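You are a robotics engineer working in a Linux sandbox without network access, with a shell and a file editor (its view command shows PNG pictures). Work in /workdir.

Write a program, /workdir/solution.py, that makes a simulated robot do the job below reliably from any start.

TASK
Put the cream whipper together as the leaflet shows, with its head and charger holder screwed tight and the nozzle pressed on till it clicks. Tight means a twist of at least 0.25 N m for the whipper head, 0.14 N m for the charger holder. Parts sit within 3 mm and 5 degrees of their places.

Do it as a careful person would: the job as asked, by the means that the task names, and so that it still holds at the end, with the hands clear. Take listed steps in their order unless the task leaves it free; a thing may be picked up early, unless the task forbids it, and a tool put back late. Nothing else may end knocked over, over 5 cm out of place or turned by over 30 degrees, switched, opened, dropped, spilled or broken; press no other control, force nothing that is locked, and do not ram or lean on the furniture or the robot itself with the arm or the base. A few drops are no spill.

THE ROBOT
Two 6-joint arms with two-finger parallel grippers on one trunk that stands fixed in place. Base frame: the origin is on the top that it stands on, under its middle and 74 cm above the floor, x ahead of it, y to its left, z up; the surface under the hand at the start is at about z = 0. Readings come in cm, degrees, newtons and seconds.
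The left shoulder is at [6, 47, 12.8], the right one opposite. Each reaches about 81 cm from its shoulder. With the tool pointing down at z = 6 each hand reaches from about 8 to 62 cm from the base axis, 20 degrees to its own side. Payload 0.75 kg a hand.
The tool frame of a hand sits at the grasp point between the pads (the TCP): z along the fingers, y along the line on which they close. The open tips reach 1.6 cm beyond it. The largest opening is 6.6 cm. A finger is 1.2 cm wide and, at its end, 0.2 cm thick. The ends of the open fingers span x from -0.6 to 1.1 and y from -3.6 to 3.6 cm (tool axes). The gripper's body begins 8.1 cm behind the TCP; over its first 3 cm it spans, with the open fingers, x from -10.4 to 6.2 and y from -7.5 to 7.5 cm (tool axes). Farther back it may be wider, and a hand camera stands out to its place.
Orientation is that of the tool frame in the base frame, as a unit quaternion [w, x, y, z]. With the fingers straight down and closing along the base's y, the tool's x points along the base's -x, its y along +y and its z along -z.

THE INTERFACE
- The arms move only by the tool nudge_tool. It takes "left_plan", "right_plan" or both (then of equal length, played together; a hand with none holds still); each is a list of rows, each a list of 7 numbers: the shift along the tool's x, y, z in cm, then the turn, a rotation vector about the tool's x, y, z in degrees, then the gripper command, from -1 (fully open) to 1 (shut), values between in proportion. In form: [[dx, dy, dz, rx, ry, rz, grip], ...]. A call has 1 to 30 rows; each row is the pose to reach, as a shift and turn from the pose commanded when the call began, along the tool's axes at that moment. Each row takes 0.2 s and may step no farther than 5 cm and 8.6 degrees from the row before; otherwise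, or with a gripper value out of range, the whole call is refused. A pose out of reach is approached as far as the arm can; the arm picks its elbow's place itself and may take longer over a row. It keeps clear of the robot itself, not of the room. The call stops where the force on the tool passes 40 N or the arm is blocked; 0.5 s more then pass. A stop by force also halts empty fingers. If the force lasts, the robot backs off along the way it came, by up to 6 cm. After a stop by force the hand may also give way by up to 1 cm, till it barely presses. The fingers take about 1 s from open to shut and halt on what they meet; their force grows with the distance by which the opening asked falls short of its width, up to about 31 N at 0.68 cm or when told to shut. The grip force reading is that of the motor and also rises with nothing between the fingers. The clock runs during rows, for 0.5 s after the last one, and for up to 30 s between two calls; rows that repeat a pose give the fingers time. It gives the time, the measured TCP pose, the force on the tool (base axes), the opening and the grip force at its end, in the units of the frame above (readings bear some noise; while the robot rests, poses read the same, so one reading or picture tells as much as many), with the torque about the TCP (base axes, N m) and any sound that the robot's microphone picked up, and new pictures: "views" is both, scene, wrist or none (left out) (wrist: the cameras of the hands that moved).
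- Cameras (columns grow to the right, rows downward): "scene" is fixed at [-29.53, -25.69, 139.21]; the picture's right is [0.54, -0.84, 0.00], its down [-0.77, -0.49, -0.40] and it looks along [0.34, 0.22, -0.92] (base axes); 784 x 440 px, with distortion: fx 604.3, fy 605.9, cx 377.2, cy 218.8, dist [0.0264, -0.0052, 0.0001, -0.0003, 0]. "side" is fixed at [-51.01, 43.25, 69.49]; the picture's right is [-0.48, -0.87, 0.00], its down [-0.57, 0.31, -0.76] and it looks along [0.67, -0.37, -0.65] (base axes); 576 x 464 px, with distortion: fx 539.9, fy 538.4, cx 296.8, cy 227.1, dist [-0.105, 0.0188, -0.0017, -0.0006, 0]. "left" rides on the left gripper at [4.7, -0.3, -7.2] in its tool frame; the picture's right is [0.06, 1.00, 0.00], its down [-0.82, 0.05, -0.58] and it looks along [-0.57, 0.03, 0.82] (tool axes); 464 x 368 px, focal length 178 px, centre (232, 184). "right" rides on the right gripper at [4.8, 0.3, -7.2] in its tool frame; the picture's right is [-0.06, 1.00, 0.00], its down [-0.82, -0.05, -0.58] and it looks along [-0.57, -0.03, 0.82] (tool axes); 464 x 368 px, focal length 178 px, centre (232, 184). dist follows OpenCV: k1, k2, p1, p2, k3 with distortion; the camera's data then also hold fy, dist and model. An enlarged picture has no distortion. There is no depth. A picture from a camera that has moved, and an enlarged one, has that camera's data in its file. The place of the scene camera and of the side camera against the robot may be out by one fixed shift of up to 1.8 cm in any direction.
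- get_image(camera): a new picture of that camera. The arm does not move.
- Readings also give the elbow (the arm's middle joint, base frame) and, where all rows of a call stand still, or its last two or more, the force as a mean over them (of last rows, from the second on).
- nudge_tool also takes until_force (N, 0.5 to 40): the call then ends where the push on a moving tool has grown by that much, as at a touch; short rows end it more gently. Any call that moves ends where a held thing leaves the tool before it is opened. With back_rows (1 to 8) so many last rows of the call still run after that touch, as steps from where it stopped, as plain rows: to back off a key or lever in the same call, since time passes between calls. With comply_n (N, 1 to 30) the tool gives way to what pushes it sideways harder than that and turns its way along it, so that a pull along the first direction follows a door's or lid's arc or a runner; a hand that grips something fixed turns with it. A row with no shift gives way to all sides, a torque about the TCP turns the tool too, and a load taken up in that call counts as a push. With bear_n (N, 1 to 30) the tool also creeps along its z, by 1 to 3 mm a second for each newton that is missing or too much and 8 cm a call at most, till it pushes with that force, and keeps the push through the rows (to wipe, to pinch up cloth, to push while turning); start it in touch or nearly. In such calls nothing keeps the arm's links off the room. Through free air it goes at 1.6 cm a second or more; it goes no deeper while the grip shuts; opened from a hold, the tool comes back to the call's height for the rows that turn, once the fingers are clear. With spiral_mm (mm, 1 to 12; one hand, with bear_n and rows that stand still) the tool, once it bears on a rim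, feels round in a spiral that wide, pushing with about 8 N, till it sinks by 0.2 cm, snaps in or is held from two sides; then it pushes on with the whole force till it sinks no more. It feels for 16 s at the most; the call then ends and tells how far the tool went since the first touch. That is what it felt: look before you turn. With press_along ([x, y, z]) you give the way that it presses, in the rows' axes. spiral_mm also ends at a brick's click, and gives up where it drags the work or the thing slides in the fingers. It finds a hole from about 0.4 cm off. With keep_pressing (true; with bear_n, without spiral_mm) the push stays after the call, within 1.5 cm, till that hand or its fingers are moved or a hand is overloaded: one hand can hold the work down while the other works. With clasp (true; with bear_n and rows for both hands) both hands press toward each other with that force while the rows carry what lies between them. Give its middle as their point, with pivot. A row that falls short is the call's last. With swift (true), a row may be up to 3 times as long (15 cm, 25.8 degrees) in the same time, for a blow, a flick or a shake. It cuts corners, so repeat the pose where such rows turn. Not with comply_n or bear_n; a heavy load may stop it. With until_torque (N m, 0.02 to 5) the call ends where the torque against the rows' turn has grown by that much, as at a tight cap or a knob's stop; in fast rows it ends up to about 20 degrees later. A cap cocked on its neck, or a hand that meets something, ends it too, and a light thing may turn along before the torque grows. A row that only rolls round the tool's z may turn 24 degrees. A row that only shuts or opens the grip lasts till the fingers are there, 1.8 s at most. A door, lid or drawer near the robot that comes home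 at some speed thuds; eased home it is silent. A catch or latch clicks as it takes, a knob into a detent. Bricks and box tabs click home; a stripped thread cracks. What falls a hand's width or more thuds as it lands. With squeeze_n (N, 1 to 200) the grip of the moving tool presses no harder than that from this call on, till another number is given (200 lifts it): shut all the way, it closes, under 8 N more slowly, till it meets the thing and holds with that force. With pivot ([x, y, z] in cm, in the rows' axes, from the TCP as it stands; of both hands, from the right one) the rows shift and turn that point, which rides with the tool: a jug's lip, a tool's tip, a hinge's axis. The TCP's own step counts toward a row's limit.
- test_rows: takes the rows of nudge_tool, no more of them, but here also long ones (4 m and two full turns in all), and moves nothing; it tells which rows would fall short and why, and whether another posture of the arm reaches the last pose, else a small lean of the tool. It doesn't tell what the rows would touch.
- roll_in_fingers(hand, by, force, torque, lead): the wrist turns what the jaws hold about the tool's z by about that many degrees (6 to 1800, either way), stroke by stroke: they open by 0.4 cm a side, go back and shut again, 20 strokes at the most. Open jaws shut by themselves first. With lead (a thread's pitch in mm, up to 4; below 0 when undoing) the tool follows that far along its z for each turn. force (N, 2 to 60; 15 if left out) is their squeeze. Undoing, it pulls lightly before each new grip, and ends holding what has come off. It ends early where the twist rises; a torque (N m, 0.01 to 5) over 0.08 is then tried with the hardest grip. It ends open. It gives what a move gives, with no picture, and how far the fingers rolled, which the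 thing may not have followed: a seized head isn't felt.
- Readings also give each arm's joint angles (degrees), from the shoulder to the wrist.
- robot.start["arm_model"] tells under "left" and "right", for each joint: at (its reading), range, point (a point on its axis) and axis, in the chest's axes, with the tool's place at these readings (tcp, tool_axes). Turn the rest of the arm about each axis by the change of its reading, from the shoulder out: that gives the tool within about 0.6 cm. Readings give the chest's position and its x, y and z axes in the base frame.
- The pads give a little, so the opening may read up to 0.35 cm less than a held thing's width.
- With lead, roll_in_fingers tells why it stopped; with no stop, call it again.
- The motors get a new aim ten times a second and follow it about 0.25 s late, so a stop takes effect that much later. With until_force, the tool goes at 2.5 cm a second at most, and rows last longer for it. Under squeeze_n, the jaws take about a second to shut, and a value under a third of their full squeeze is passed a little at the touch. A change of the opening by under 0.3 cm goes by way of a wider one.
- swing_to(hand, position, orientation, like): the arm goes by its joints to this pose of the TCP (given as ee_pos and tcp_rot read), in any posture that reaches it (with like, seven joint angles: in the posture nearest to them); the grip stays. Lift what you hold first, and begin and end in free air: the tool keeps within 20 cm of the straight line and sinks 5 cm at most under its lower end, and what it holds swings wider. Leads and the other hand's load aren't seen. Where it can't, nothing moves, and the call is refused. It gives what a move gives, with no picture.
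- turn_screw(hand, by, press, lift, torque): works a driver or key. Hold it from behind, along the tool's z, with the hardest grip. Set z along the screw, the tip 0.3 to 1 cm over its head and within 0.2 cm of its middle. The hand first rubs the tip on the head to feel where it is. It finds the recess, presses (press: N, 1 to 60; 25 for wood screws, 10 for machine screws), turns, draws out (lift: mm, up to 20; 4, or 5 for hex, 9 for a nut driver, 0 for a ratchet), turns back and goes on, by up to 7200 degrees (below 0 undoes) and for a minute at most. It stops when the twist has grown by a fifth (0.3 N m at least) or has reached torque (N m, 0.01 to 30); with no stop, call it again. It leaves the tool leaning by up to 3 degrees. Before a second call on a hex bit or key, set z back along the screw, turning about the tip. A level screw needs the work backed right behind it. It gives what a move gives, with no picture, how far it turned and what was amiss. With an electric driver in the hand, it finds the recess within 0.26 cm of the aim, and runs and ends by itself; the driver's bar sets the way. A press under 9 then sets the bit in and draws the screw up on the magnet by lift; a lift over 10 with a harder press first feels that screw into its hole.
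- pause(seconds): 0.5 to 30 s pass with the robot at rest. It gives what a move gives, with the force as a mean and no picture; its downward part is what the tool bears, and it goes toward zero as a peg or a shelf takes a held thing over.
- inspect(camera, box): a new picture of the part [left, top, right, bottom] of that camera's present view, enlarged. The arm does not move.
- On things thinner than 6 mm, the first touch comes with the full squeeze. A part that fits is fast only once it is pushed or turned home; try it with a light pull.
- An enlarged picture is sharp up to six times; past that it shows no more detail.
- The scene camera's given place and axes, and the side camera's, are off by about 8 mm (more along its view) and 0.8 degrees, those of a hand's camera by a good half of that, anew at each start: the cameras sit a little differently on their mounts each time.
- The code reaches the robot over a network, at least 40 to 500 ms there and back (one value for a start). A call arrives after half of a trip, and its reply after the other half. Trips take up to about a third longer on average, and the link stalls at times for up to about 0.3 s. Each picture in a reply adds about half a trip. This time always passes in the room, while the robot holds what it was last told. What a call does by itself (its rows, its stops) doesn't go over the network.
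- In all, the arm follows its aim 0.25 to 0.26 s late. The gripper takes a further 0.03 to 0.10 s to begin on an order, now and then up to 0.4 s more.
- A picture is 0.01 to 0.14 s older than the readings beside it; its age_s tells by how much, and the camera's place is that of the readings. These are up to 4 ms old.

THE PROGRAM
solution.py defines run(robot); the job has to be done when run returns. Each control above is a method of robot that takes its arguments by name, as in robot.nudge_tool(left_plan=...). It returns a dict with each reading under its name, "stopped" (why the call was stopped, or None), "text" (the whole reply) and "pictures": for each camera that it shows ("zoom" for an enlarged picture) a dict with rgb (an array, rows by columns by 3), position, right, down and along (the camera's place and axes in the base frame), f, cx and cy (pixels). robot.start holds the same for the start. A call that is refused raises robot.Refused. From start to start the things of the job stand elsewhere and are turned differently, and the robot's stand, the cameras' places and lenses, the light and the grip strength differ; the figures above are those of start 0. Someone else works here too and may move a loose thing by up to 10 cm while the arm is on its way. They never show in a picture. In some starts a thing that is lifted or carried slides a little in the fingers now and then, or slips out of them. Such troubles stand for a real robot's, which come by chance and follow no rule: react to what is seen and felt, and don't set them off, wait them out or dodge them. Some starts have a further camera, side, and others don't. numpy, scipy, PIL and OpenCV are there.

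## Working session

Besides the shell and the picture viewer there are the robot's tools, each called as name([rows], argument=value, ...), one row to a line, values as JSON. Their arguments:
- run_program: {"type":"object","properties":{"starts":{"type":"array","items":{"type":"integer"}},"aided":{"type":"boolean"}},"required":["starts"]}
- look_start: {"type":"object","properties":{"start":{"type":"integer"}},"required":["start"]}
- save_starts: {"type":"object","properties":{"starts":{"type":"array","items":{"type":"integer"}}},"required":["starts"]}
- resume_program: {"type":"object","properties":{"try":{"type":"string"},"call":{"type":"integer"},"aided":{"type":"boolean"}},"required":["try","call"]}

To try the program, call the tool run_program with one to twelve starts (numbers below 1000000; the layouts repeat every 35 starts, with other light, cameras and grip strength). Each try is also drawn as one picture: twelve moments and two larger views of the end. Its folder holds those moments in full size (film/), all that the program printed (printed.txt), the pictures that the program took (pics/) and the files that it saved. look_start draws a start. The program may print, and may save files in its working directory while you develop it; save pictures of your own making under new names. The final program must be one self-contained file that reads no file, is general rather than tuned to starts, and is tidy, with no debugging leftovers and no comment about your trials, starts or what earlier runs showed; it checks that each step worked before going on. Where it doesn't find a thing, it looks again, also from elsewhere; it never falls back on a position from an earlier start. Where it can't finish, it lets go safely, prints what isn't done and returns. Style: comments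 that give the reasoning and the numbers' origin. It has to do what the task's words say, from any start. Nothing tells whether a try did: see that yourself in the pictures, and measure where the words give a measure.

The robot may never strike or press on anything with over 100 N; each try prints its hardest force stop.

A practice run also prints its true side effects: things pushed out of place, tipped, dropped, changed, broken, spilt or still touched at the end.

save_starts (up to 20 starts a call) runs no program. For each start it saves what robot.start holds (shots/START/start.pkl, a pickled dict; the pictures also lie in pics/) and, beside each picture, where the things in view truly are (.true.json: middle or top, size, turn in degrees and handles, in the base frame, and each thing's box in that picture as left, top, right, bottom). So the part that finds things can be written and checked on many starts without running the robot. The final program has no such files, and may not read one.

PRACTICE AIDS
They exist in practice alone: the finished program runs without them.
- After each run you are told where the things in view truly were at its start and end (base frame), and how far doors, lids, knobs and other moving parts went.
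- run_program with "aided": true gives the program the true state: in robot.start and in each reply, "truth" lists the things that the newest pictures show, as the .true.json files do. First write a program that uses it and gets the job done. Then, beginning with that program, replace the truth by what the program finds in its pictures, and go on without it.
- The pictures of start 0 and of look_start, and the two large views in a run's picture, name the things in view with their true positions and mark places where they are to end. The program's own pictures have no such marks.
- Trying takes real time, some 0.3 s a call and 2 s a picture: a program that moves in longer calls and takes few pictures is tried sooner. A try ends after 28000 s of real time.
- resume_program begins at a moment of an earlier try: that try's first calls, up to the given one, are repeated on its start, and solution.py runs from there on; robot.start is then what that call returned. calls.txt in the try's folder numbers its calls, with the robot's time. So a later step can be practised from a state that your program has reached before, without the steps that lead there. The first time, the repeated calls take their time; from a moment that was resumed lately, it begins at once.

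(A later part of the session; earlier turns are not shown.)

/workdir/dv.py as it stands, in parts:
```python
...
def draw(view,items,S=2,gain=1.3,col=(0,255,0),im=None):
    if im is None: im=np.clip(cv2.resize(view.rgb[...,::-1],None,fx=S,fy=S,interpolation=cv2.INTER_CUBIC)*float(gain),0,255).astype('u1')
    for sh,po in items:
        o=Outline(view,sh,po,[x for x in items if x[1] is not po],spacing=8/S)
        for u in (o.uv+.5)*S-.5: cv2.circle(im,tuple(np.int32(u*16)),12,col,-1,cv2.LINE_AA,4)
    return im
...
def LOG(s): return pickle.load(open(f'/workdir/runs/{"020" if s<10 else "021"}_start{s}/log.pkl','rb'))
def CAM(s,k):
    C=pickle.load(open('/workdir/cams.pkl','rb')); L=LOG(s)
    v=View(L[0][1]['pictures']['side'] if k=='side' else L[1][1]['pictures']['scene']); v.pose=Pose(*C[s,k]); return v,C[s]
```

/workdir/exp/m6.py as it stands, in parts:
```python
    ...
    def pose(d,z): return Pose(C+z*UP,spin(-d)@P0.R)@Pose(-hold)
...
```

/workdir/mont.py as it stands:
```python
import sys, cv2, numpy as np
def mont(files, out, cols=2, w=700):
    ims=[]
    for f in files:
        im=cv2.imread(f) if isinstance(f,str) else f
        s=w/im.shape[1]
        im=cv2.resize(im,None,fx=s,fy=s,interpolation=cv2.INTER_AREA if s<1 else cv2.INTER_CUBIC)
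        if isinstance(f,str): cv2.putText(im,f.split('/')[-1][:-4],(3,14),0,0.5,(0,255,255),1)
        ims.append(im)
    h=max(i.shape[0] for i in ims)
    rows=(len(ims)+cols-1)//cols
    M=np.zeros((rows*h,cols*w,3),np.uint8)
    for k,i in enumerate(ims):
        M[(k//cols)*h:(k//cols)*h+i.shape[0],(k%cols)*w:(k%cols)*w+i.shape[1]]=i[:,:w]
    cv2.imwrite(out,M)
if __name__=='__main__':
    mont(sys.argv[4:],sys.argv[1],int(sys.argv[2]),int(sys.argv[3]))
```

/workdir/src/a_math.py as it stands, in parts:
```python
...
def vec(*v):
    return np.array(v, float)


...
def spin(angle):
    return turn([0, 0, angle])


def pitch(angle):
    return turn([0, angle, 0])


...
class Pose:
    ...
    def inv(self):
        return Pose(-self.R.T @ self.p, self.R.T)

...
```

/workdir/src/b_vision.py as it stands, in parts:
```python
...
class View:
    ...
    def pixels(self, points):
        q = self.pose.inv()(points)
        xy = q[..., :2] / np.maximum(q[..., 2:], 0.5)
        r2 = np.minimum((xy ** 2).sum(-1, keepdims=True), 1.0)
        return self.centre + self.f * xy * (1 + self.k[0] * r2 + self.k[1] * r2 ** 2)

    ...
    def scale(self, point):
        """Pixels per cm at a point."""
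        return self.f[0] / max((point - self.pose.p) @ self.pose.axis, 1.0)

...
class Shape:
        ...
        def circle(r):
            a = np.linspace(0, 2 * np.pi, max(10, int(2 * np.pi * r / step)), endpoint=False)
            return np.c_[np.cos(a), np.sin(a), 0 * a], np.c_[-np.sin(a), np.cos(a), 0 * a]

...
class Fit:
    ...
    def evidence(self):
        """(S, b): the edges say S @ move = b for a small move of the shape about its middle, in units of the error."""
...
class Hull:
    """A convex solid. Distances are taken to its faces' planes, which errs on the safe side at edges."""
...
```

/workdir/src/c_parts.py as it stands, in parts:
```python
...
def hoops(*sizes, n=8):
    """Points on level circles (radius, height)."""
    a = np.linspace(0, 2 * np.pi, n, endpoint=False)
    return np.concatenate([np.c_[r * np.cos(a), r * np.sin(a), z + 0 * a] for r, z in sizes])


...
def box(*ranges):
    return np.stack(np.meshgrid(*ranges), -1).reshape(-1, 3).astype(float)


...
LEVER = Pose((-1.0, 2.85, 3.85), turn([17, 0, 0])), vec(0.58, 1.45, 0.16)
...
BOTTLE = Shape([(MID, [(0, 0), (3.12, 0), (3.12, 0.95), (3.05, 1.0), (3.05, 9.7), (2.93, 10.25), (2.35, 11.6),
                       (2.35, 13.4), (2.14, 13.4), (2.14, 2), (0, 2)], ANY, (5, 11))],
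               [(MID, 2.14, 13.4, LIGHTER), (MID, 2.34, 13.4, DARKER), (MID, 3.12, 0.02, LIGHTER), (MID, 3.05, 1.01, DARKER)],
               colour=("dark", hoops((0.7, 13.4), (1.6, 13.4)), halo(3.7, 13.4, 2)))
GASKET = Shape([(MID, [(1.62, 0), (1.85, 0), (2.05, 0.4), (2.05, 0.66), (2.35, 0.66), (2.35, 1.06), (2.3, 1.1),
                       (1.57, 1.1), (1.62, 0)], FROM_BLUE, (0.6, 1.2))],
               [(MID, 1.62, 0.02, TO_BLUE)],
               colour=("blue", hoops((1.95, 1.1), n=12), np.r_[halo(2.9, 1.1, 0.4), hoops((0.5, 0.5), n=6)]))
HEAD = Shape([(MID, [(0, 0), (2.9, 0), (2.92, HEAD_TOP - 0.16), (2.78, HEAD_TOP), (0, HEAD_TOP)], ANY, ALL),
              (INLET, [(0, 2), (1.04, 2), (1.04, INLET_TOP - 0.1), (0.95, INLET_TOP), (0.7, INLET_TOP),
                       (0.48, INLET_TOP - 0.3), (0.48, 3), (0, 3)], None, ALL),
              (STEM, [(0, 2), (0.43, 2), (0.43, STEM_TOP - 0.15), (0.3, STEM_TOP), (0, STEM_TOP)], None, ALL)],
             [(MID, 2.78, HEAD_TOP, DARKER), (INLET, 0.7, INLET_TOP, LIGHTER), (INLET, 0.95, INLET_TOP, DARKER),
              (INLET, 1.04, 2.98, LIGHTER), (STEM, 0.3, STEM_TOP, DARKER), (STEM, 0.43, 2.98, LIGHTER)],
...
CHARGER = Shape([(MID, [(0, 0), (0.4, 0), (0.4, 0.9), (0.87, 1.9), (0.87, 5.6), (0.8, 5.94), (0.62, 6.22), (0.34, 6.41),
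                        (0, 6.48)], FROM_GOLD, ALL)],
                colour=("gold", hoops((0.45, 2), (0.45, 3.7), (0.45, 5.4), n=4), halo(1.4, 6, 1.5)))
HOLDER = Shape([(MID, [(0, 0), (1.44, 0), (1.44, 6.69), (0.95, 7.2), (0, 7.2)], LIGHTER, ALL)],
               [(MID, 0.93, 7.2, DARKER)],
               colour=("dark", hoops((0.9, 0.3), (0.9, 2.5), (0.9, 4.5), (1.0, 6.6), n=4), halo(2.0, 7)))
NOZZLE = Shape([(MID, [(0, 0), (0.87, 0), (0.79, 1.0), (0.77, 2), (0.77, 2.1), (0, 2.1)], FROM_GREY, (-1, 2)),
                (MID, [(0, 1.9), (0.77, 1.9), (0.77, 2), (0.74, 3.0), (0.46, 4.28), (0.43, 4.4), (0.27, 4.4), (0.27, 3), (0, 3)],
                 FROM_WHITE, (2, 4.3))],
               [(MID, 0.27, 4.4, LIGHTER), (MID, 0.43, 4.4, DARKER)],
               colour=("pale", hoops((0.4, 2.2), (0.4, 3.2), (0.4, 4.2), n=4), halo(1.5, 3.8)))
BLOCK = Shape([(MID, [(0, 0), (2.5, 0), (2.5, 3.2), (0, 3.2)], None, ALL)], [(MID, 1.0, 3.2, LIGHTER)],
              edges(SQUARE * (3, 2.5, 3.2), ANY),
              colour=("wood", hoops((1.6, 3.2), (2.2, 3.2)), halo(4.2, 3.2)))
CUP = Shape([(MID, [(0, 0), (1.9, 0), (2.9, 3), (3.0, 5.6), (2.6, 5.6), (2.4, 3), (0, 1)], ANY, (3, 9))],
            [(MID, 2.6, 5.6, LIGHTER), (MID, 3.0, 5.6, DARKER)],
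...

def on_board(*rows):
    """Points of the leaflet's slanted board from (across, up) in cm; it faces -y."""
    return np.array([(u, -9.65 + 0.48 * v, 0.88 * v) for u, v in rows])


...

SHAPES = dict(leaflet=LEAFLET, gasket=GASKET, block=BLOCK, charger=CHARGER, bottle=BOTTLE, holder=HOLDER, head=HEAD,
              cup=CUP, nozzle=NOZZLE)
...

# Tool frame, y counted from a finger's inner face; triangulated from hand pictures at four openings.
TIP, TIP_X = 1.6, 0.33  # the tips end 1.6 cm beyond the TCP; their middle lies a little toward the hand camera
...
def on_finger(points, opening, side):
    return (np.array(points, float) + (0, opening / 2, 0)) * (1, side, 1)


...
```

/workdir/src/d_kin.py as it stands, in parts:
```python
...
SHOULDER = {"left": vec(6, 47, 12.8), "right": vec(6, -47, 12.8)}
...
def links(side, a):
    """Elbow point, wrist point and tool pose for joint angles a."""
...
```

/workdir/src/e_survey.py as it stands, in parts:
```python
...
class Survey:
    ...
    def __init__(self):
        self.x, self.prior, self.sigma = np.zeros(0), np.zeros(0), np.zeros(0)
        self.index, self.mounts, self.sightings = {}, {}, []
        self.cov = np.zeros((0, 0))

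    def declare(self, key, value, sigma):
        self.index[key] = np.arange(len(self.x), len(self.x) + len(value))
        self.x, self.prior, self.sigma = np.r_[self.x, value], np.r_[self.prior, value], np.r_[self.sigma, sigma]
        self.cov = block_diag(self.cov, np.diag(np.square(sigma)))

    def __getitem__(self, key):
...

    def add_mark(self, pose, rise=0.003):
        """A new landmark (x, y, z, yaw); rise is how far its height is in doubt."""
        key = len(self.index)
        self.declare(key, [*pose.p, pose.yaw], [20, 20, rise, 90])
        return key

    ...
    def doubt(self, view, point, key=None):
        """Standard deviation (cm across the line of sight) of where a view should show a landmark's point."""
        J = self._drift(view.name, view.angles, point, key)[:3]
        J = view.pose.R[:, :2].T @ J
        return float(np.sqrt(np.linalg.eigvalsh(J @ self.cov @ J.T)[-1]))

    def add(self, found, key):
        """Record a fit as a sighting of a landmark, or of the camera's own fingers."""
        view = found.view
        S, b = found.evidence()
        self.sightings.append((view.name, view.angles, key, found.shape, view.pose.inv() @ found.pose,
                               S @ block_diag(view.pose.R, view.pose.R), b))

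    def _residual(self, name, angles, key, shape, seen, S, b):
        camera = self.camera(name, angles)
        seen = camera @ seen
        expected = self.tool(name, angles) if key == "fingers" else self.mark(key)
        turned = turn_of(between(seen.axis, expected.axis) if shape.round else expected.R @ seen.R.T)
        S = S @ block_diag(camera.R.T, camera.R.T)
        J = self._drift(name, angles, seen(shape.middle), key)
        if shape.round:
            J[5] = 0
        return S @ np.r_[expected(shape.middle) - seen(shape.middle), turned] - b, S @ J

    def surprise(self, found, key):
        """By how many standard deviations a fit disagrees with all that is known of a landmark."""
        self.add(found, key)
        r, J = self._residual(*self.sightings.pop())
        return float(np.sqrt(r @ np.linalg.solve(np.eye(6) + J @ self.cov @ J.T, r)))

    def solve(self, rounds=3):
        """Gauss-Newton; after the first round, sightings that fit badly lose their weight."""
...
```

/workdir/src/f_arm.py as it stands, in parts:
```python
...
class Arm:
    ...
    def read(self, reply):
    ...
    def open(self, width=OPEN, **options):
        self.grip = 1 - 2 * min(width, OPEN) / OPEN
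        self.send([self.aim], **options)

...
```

View /workdir/v/m.png

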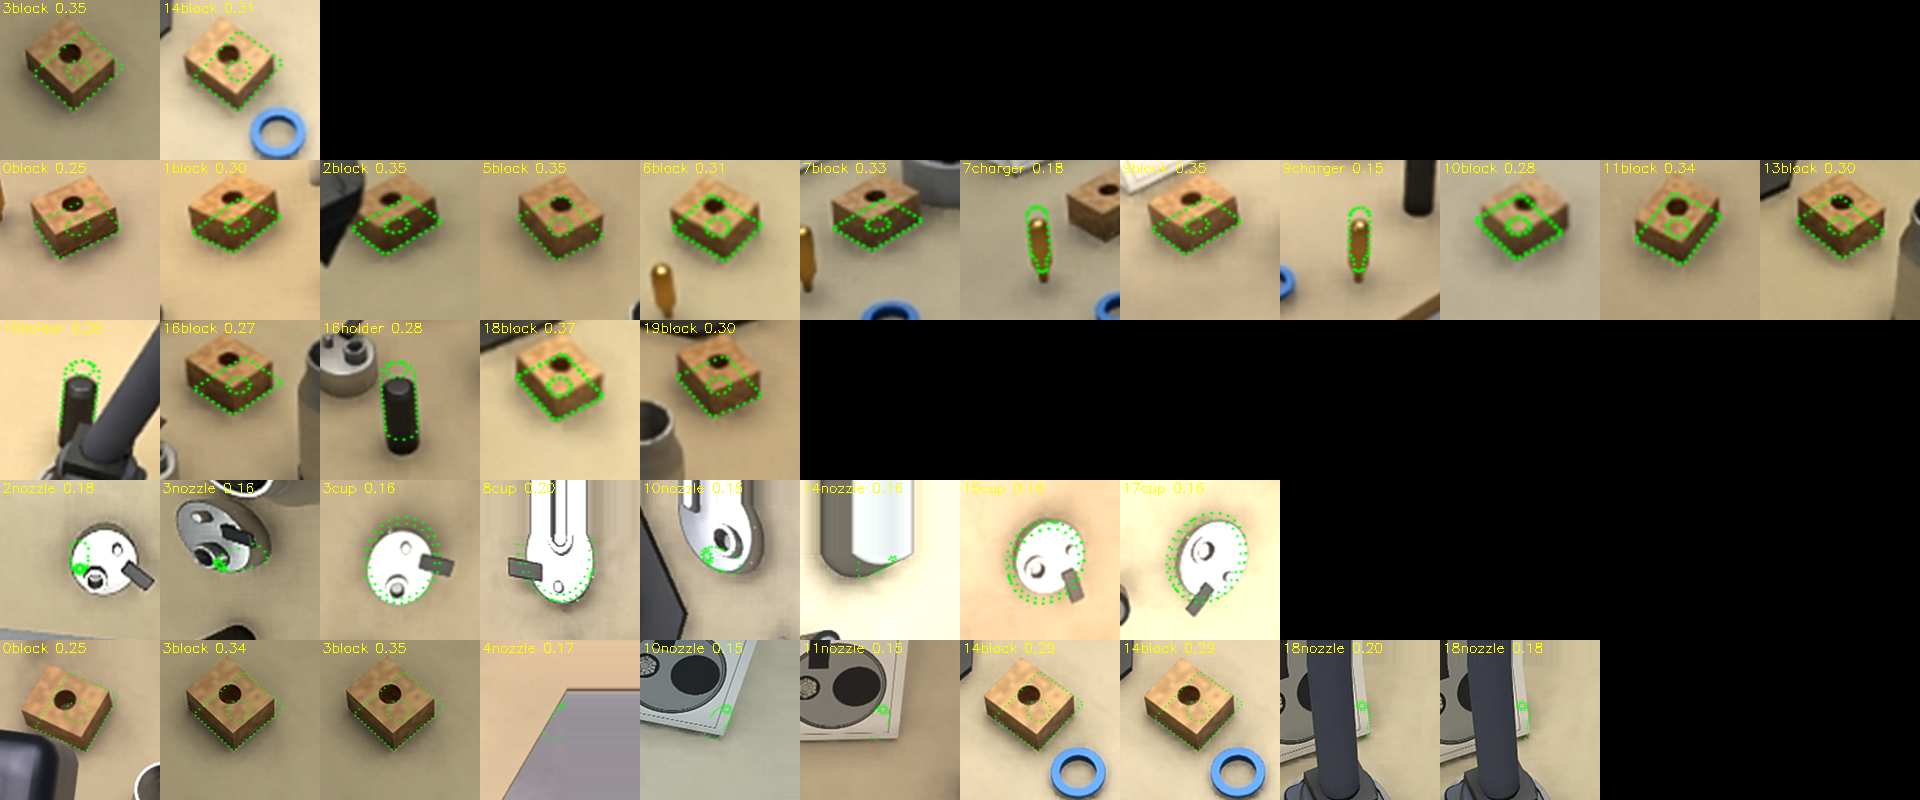

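```bash
cd /workdir && ls runs; for r in 014 015; do echo == $r; tail -n 22 runs/${r}_start6/printed.txt | cut -c1-210; done; cat exp/m3.py
```

```text
002_start0
003_start15
004_start6
005_start6
006_start6
007_start6
008_start6
009_start6
010_start6
011_start6
012_start6
013_start6
014_start6
015_start6
016_start6
017_start6
018_start6
019_start6
020_start0
020_start1
020_start2
020_start3
020_start4
020_start5
020_start6
020_start7
020_start8
020_start9
021_start10
021_start11
021_start12
021_start13
021_start14
021_start15
021_start16
021_start17
021_start18
021_start19
== 014
840 z 14.46 5.74 Fz 4.4 Tz 0.08 lag 0.17 
    [('head', ([14.6, -21.1, 14.3], -167.0, 0, [12.1, 16.6])), ('bottle', ([14.5, -20.5, 6.7], -95.0, 0, [0.0, 13.4]))]
900 z 14.38 5.71 Fz -2.1 Tz -0.02 lag 0.14 
960 z 14.33 5.71 Fz 5.1 Tz 0.09 lag 0.15 
1020 z 14.26 5.71 Fz 6.6 Tz 0.11 lag 0.34 
    [('head', ([14.4, -19.8, 14.2], 13.0, 1, [11.9, 16.4])), ('bottle', ([14.5, -20.5, 6.7], -95.0, 1, [0.0, 13.5]))]
1080 z 14.25 5.74 Fz -0.8 Tz 0.06 lag 0.12 
1140 z 14.24 5.44 Fz 6.1 Tz 1.26 lag 7.91 
    [('head', ([14.4, -20.8, 14.1], -78.0, 1, [11.9, 16.4])), ('bottle', ([13.7, -21.0, 6.7], -113.0, 1, [0.0, 13.5]))]
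1155 z 14.19 5.42 Fz 14.0 Tz 1.47 lag 9.19 
    [('head', ([14.1, -20.5, 14.1], -90.0, 1, [11.9, 16.4])), ('bottle', ([13.4, -20.6, 6.7], -124.0, 1, [0.0, 13.5]))]
1170 z 14.05 5.41 Fz -2.8 Tz -0.18 lag 0.00 ['stops so far: 1', 'stopped in row 2 (right hand): the arm was blocked; the commanded pose is now the measured one']
    [('head', ([14.1, -20.3, 14.1], -102.0, 1, [11.9, 16.4])), ('bottle', ([13.4, -20.2, 6.7], -134.0, 1, [0.0, 13.5]))]
1185 z 14.09 4.54 Fz 0.5 Tz 0.07 lag 0.00 ['stops so far: 2', 'stopped in row 5 (right hand): the arm was blocked; the commanded pose is now the measured one']
    [('head', ([13.3, -19.7, 14.3], -111.0, 3, [11.8, 16.7])), ('bottle', ([13.0, -19.7, 6.8], -143.0, 3, [0.0, 13.7]))]
1200 z 14.11 2.91 Fz 0.5 Tz 0.77 lag 4.48 ['stops so far: 2']
    [('head', ([13.1, -17.7, 14.4], -152.0, 6, [11.7, 17.1])), ('bottle', ([12.8, -18.0, 7.0], 177.0, 6, [0.0, 14.0]))]
1215 z 14.14 3.9 Fz 5.3 Tz 1.56 lag 9.80 ['stops so far: 2']
    [('head', ([13.5, -17.6, 14.4], -152.0, 7, [11.7, 17.1])), ('bottle', ([13.0, -17.9, 7.0], 177.0, 7, [-0.1, 14.1]))]
1230 z 14.28 0.0 Fz -1.1 Tz -0.04 lag 0.00 ['stops so far: 2', 'stopped in row 2 (right hand): the held thing left the tool; the commanded pose is now the measured one']
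    [('head', ([15.0, -16.6, 14.5], -145.0, 12, [11.4, 17.5])), ('bottle', ([13.9, -17.5, 7.2], -177.0, 12, [-0.3, 14.6]))]
[ 70.83 -12.04 119.55   3.14  74.04  -2.  ] [0. 0. 0. 0. 0. 0.]
== 015
s t190 p [ 14.86 -20.08  14.26] w 5.73 31.1 F [ 2.7  6.5 -1. ] T [-0.28  0.1   0.06]  
    [([14.9, -20.1, 14.1], -48.0), ([14.4, -20.6, 6.7], -95.0)]
4 5.73 Fz -3.2 Tz 0.23 lag 0.61     [([14.9, -20.2, 14.1], -51.0), ([14.4, -20.6, 6.7], -95.0)]
8 5.73 Fz -5.3 Tz 0.38 lag 2.07     [([14.9, -20.2, 14.1], -53.0), ([14.4, -20.6, 6.7], -95.0)]
12 5.73 Fz -3.6 Tz 0.39 lag 2.27     [([14.9, -20.2, 14.1], -55.0), ([14.3, -20.6, 6.7], -96.0)]
16 5.67 Fz -2.3 Tz 0.27 lag 1.62     [([14.8, -20.3, 14.1], -56.0), ([14.3, -20.6, 6.7], -97.0)]
20 5.65 Fz -1.8 Tz 0.42 lag 2.21     [([14.7, -20.3, 14.1], -57.0), ([14.3, -20.7, 6.7], -97.0)]
24 5.65 Fz -2.6 Tz 0.47 lag 2.62     [([14.7, -20.4, 14.1], -58.0), ([14.2, -20.7, 6.7], -98.0)]
28 5.65 Fz -0.1 Tz 0.54 lag 3.00     [([14.5, -20.4, 14.2], -59.0), ([14.1, -20.8, 6.8], -99.0)]
32 5.46 Fz -1.7 Tz 0.25 lag 0.86     [([14.5, -20.4, 14.2], -60.0), ([14.1, -20.8, 6.8], -99.0)]
36 5.4 Fz 0.1 Tz 0.37 lag 2.08     [([14.4, -20.4, 14.2], -60.0), ([14.1, -20.8, 6.8], -100.0)]
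40 5.41 Fz 0.6 Tz 0.75 lag 4.57     [([14.4, -20.4, 14.2], -62.0), ([14.1, -20.8, 6.8], -100.0)]
[-0.36 -0.12  0.72]
[-0.44 -0.11  0.7 ]
def run(robot):
    S=known(robot); a=Arm(robot,'right',S); log=[]; a.grip=1
    a.sag=vec(-0.21,-0.51,-0.24,0.67,0.06,-0.27); a.aim=a.angles+a.sag+PLAY*[0,1,0,0,0,1]
    def look(tag,*names):
        r=robot.get_image(camera='right'); log.append((tag,r,a.angles.copy())); t=TR(r)
        print('   ',[(t[n]['centre'],t[n]['yaw']) for n in names if n in t]); return t
    st(a,'s'); a0=a.aim.copy(); look('','head','bottle')
    for d in np.arange(4,45,4):
        a.send([a0+vec(0,0,0,0,0,d)]); print(d,a.width,'Fz',a.force[2],'Tz',a.torque[2],'lag %.2f'%(a.aim-a.angles)[5],extra(a.reply) or '',end=''); look('','head','bottle')
        if a.torque[2]>.7: break
    for i in range(2): a.read(robot.pause(seconds=1)); print(a.torque)
    pickle.dump(log,open('log.pkl','wb'))
```

```bash
cd /workdir && python3 - <<'E'
s=open('src/c_parts.py').read()
old=s[s.index('CUP = Shape'):s.index("\n\ndef on_board")]
s=s.replace(old,'')
old=s[s.index('SHAPES = dict'):s.index("# Tool frame, y counted")]
s=s.replace(old,'''# The most telling things come first, so that a search can leave out the places that they take up.
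SHAPES = dict(gasket=GASKET, block=BLOCK, charger=CHARGER, bottle=BOTTLE, holder=HOLDER, head=HEAD, nozzle=NOZZLE)
# The score from which a find counts: between the worst of the thing itself and the best of look-alikes.
SURE = dict(gasket=0.3, block=0.38, charger=0.24, bottle=0.2, holder=0.34, head=0.17, nozzle=0.22)

# What an arm has to keep clear of, as convex solids.
HULLS = dict(leaflet=Hull(np.r_[box((-21, 21), (-9.7, 9.7), (0,)), box((-21, 21), (4, 6), (26.5,))]),
             gasket=Hull(hoops((2.4, 0), (2.4, 1.1), n=12)), block=Hull(box((-3, 3), (-2.5, 2.5), (0, 3.2))),
             charger=Hull(hoops((1, 0), (1, 6.5))), holder=Hull(hoops((1.5, 0), (1.5, 7.2))),
             bottle=Hull(hoops((3.2, 0), (3.2, 10), (2.4, 13.4), n=12)), head=Hull(hoops((3, 0), (3, 3), (2.3, 4.4), n=12)),
             lever=Hull(LEVER[0](box((-1, 1), (-1, 1), (-1, 1)) * LEVER[1])), nozzle=Hull(hoops((0.9, 0), (0.6, 4.4))))
# The robot's own fixed parts: the trunk's foot, pole and head, and each arm's plate, turret and box.
FIXED = [Hull(hoops((4.9, 0), (4.9, 4), (3.7, 10), n=12)),
         Hull(np.r_[hoops((2.3, 10)) + (-1, 0, 0), hoops((2.3, 54)) + (-15.5, 0, 0)]),
         Hull(np.r_[box((-18, -12), (-3, 3), (54,)), box((-17, -4), (-7, 7), (63, 72))]),
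         *[Hull(points + (6, y, 0)) for y in (-47, 47)
           for points in (hoops((11, 0), (11, 2)), hoops((7, 0), (7, 16)), box((-21, -7), (-5, 5), (0, 5)))]]

''')
open('src/c_parts.py','w').write(s)

s=open('src/e_survey.py').read()
s=s.replace('''        self.cov = np.zeros((0, 0))

''','''        self.cov = np.zeros((0, 0))
        self.old, self.pull = np.zeros((0, 0)), np.zeros(0)  # the priors and older sightings say: old @ x = pull

''')
s=s.replace("        self.x, self.prior, self.sigma = np.zeros(0), np.zeros(0), np.zeros(0)\n        self.index, self.mounts, self.sightings = {}, {}, []\n        self.cov = np.zeros((0, 0))\n","        self.index, self.mounts, self.sightings = {}, {}, []\n        self.x, self.cov = np.zeros(0), np.zeros((0, 0))\n")
s=s.replace('''        self.x, self.prior, self.sigma = np.r_[self.x, value], np.r_[self.prior, value], np.r_[self.sigma, sigma]
        self.cov = block_diag(self.cov, np.diag(np.square(sigma)))
''','''        variance = np.square(sigma)
        self.x, self.cov = np.r_[self.x, value], block_diag(self.cov, np.diag(variance))
        self.old, self.pull = block_diag(self.old, np.diag(1 / variance)), np.r_[self.pull, value / variance]
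''')
s=s.replace('''    def add_mark(self, pose, rise=0.003):
        """A new landmark (x, y, z, yaw); rise is how far its height is in doubt."""
        key = len(self.index)
        self.declare(key, [*pose.p, pose.yaw], [20, 20, rise, 90])
''','''    def add_mark(self, pose, spread, rise):
        """A new landmark (x, y, z, yaw); spread and rise are how far its place and its height are in doubt."""
        key = len(self.index)
        self.declare(key, vec(*pose.p, pose.yaw), [spread, spread, rise, 20])
''')
old=s[s.index("    def add(self, found, key):"):s.index("    def _residual")]
s=s.replace(old,'''    @staticmethod
    def _sighting(found, key):
        view = found.view
        S, b = found.evidence()
        return view.name, view.angles, key, found.shape, view.pose.inv() @ found.pose, S @ block_diag(view.pose.R, view.pose.R), b

''')
old=s[s.index("    def surprise(self"):]
s=s.replace(old,'''    def absorb(self, fits):
        """Take in one picture's fits (by landmark, or "fingers"); returns the keys of those that disagree with the rest."""
        sightings = {key: self._sighting(found, key) for key, found in fits.items()}
        rows = {key: self._residual(*sighting) for key, sighting in sightings.items()}

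        def misfit(without=None):
            kept = [row for key, row in rows.items() if key != without]
            if not kept:
                return 0.0
            r, J = (np.concatenate(part) for part in zip(*kept))
            return r @ np.linalg.solve(np.eye(len(r)) + J @ self.cov @ J.T, r)

        while rows:
            worst = min(rows, key=misfit)
            if misfit() - misfit(worst) < 7 ** 2:  # seven standard deviations
                break
            del rows[worst]
        self.sightings += [sightings[key] for key in rows]
        for n in range(3 if rows else 0):
            self._improve(settled=n > 0, retire=max(0, len(self.sightings) - 30) if n == 2 else 0)
        return [key for key in fits if key not in rows]

    def _improve(self, settled, retire):
        """One Gauss-Newton step. Sightings that fit badly lose weight; the oldest are kept only as linear terms."""
        H, g = self.old.copy(), self.pull.copy()
        for i, sighting in enumerate(self.sightings, 1):
            r, J = self._residual(*sighting)
            w = 1 / (1 + r @ r / 16) if settled else 1 / np.sqrt(1 + r @ r / 400)
            H += w * J.T @ J
            g += w * J.T @ (J @ self.x - r)
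            if i == retire:
                self.old, self.pull = H.copy(), g.copy()
        del self.sightings[:retire]
        self.cov = np.linalg.inv(H)
        self.x = np.linalg.solve(H, g)
''')
open('src/e_survey.py','w').write(s)
E
cat > t24.py <<'E'
from dv import *
FB=np.array([(0.33,0.15,1.2,0.65),(0.1,0.45,0,1.0),(-0.1,0.9,-1.6,1.5),(0,1.5,-3.6,2.2),(-0.2,2.2,-6.3,2.8)])
HB=np.array([*[(x,y,-9.9,2.1) for x in(-1.9,1.5) for y in(-5.9,-2,2,5.9)],(4.9,0,-8.4,1.9),(3.8,0,-11,1.8),(-5.2,0,-11.3,2.6),(-9,-1.1,-12,3.3),(-9,1.1,-12,3.3),(0,0,-13.5,3.3),(0,0,-17.5,3.8)])
def balls(side,a,w):
    e,wr,t=links(side,a); B=np.r_[np.c_[on_finger(FB[:,:3],w,1),FB[:,3]],np.c_[on_finger(FB[:,:3],w,-1),FB[:,3]],HB]
    B=np.c_[t(B[:,:3]),B[:,3]]
    L=[(*(wr+(e-wr)*f),r) for f,r in((0,4.5),(.17,4.5),(.35,3.8),(.53,3.8),(.7,4.5),(.87,5.5),(1,5.5))]
    kn=SHOULDER[side]+spin(a[0])@pitch(a[1])@vec(0,0,30)
    L+=[(*(SHOULDER[side]+(kn-SHOULDER[side])*f),r) for f,r in((.2,3.5),(.4,3),(.6,3),(.8,3.5),(1,5.5))]
    return np.r_[B,L]
ims=[]
for s,k in [(6,'scene'),(6,'side'),(1,'side'),(9,'side'),(19,'scene'),(12,'side')]:
    v,T=CAM(s,k); S=2; im=draw(v,[],S,2.2); r=LOG(s)[0 if k=='side' else 1][1]
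    for side in SHOULDER:
        m=-1 if side=='left' else 1; a=np.delete(r[side+'_joint angles'],2)*(m,1,1,m,1,m)
        if s==6: a=a+([0.79,0.31,-0.07,-2.54,-1.04,-0.44] if m==1 else [0.85,0.08,-0.68,-1.8,2.31,1.45])
        for b in balls(side,a,6.6):
            u=(v.pixels(b[:3])+.5)*S-.5; cv2.circle(im,tuple(np.int32(u*16)),int(b[3]*v.scale(b[:3])*S*16),(0,255,0),1,cv2.LINE_AA,4)
    for h,pts in zip(FIXED[2:3],[np.r_[box((-18, -12), (-3, 3), (54,)), box((-17, -4), (-7, 7), (63, 72))]]):
        u=cv2.convexHull(np.int32(v.pixels(pts)*S)); cv2.polylines(im,[u],True,(0,255,255))
    ims.append(im)
mont(ims,'v/m.png',2,1000)
E
python3 t24.py
```

```text
Traceback (most recent call last):
  File "/workdir/t24.py", line 1, in <module>
    from dv import *
  File "/workdir/dv.py", line 31, in <module>
    SH.update({'charger block':BLOCK,'espresso cup':CUP,'leaflet':LEAFLET})
                                                    ^^^
NameError: name 'CUP' is not defined. Did you mean: 'UP'?
```

View /workdir/v/m.png

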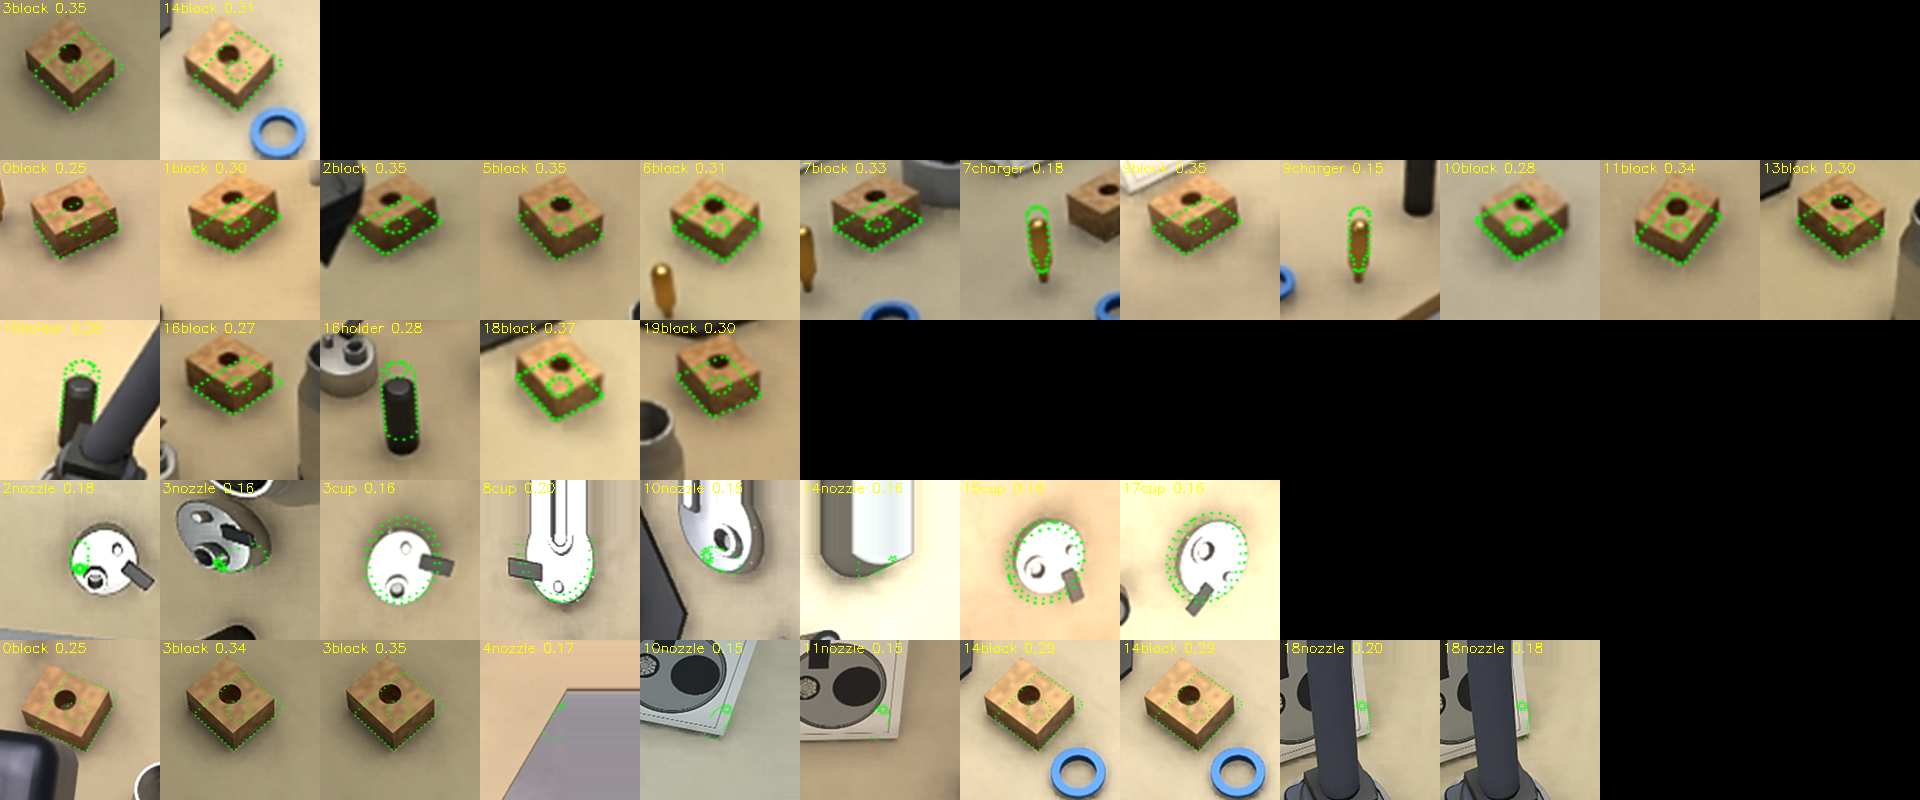

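```bash
cd /workdir && sed -i "s/'espresso cup':CUP,//" dv.py && python3 t24.py
```

```text
Traceback (most recent call last):
  File "/workdir/t24.py", line 15, in <module>
    m=-1 if side=='left' else 1; a=np.delete(r[side+'_joint angles'],2)*(m,1,1,m,1,m)
                                             ~^^^^^^^^^^^^^^^^^^^^^^
KeyError: 'left_joint angles'
```

View /workdir/v/m.png

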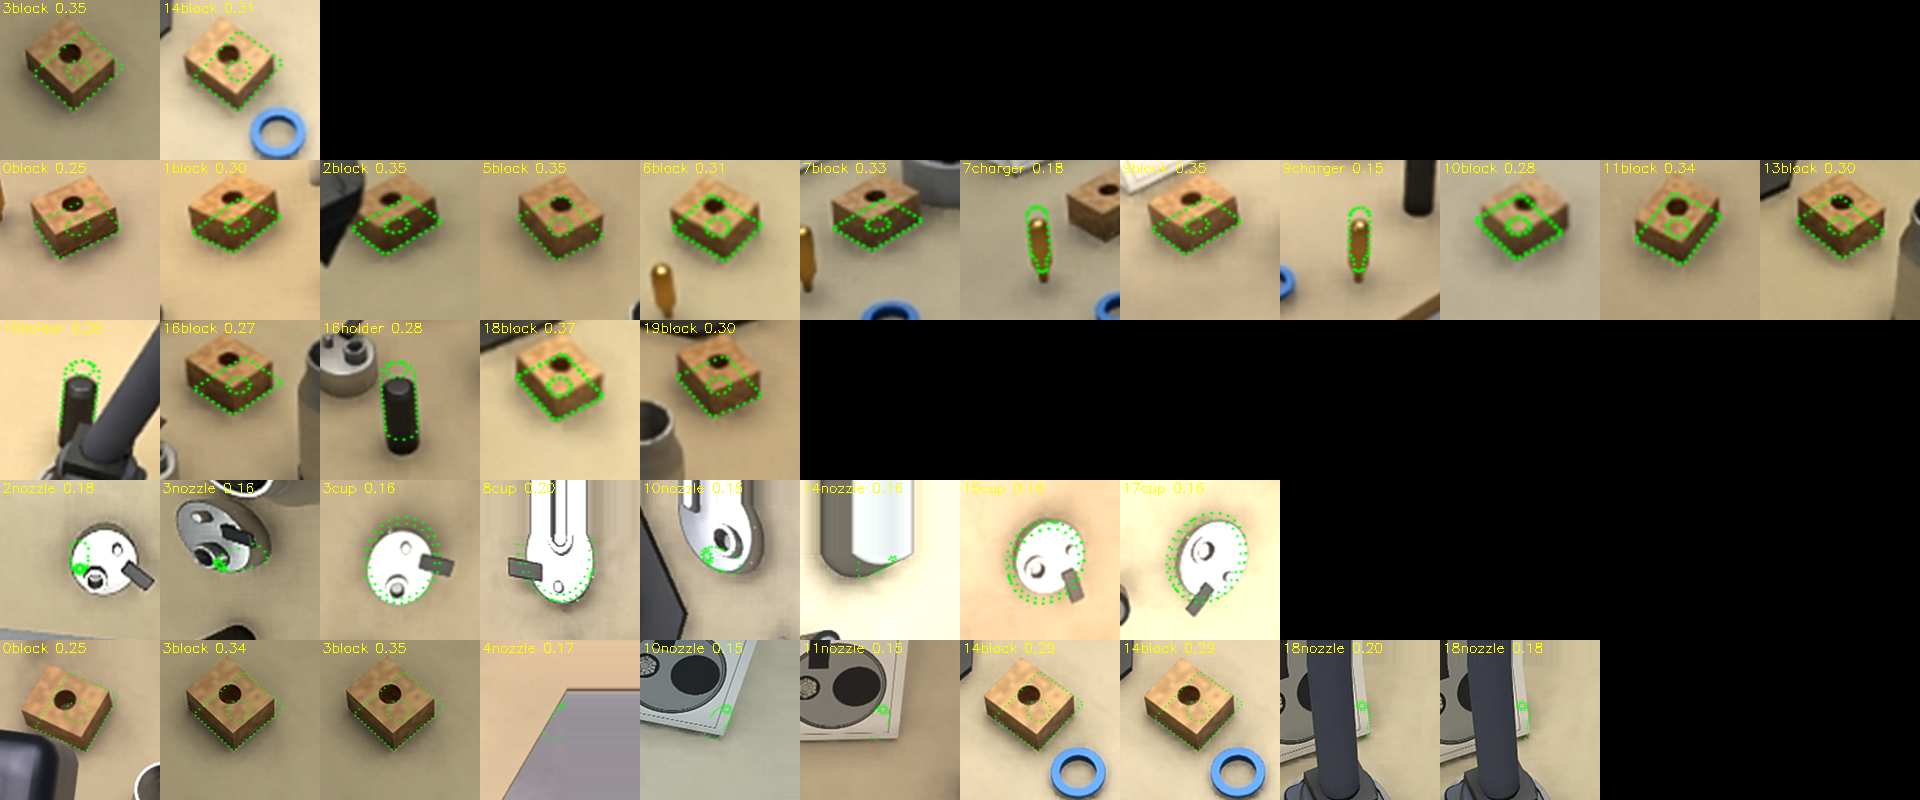

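```bash
cd /workdir && python3 - <<'E'
from dv import *
L=LOG(6); print(L[1][1].keys(), L[-1][1].keys(), L[-1][1]['text'][:400]); print({k:v for k,v in L[-1][1]['pictures']['right'].items() if k!='rgb'})
E
sed -i "s/a=np.delete(r\[side+'_joint angles'\],2)\*(m,1,1,m,1,m)/a=np.delete(r[side+'_joint angles'],2)*(m,1,1,m,1,m) if k=='side' else vec(0,-19,91,0,109,0)/" t24.py && python3 t24.py && echo ok
```

```text
dict_keys(['stopped', 'text', 'taken', 'truth', 'pictures']) dict_keys(['stopped', 'text', 'taken', 'truth', 'pictures']) taken
{'position': array([ 11.32, -15.52,  35.83]), 'right': array([ 0.06,  1.  , -0.01]), 'down': array([ 0.81, -0.05,  0.58]), 'along': array([ 0.58, -0.05, -0.81]), 'f': 178.5, 'cx': 232.0, 'cy': 184.0, 'age_s': 0.018}
ok
```

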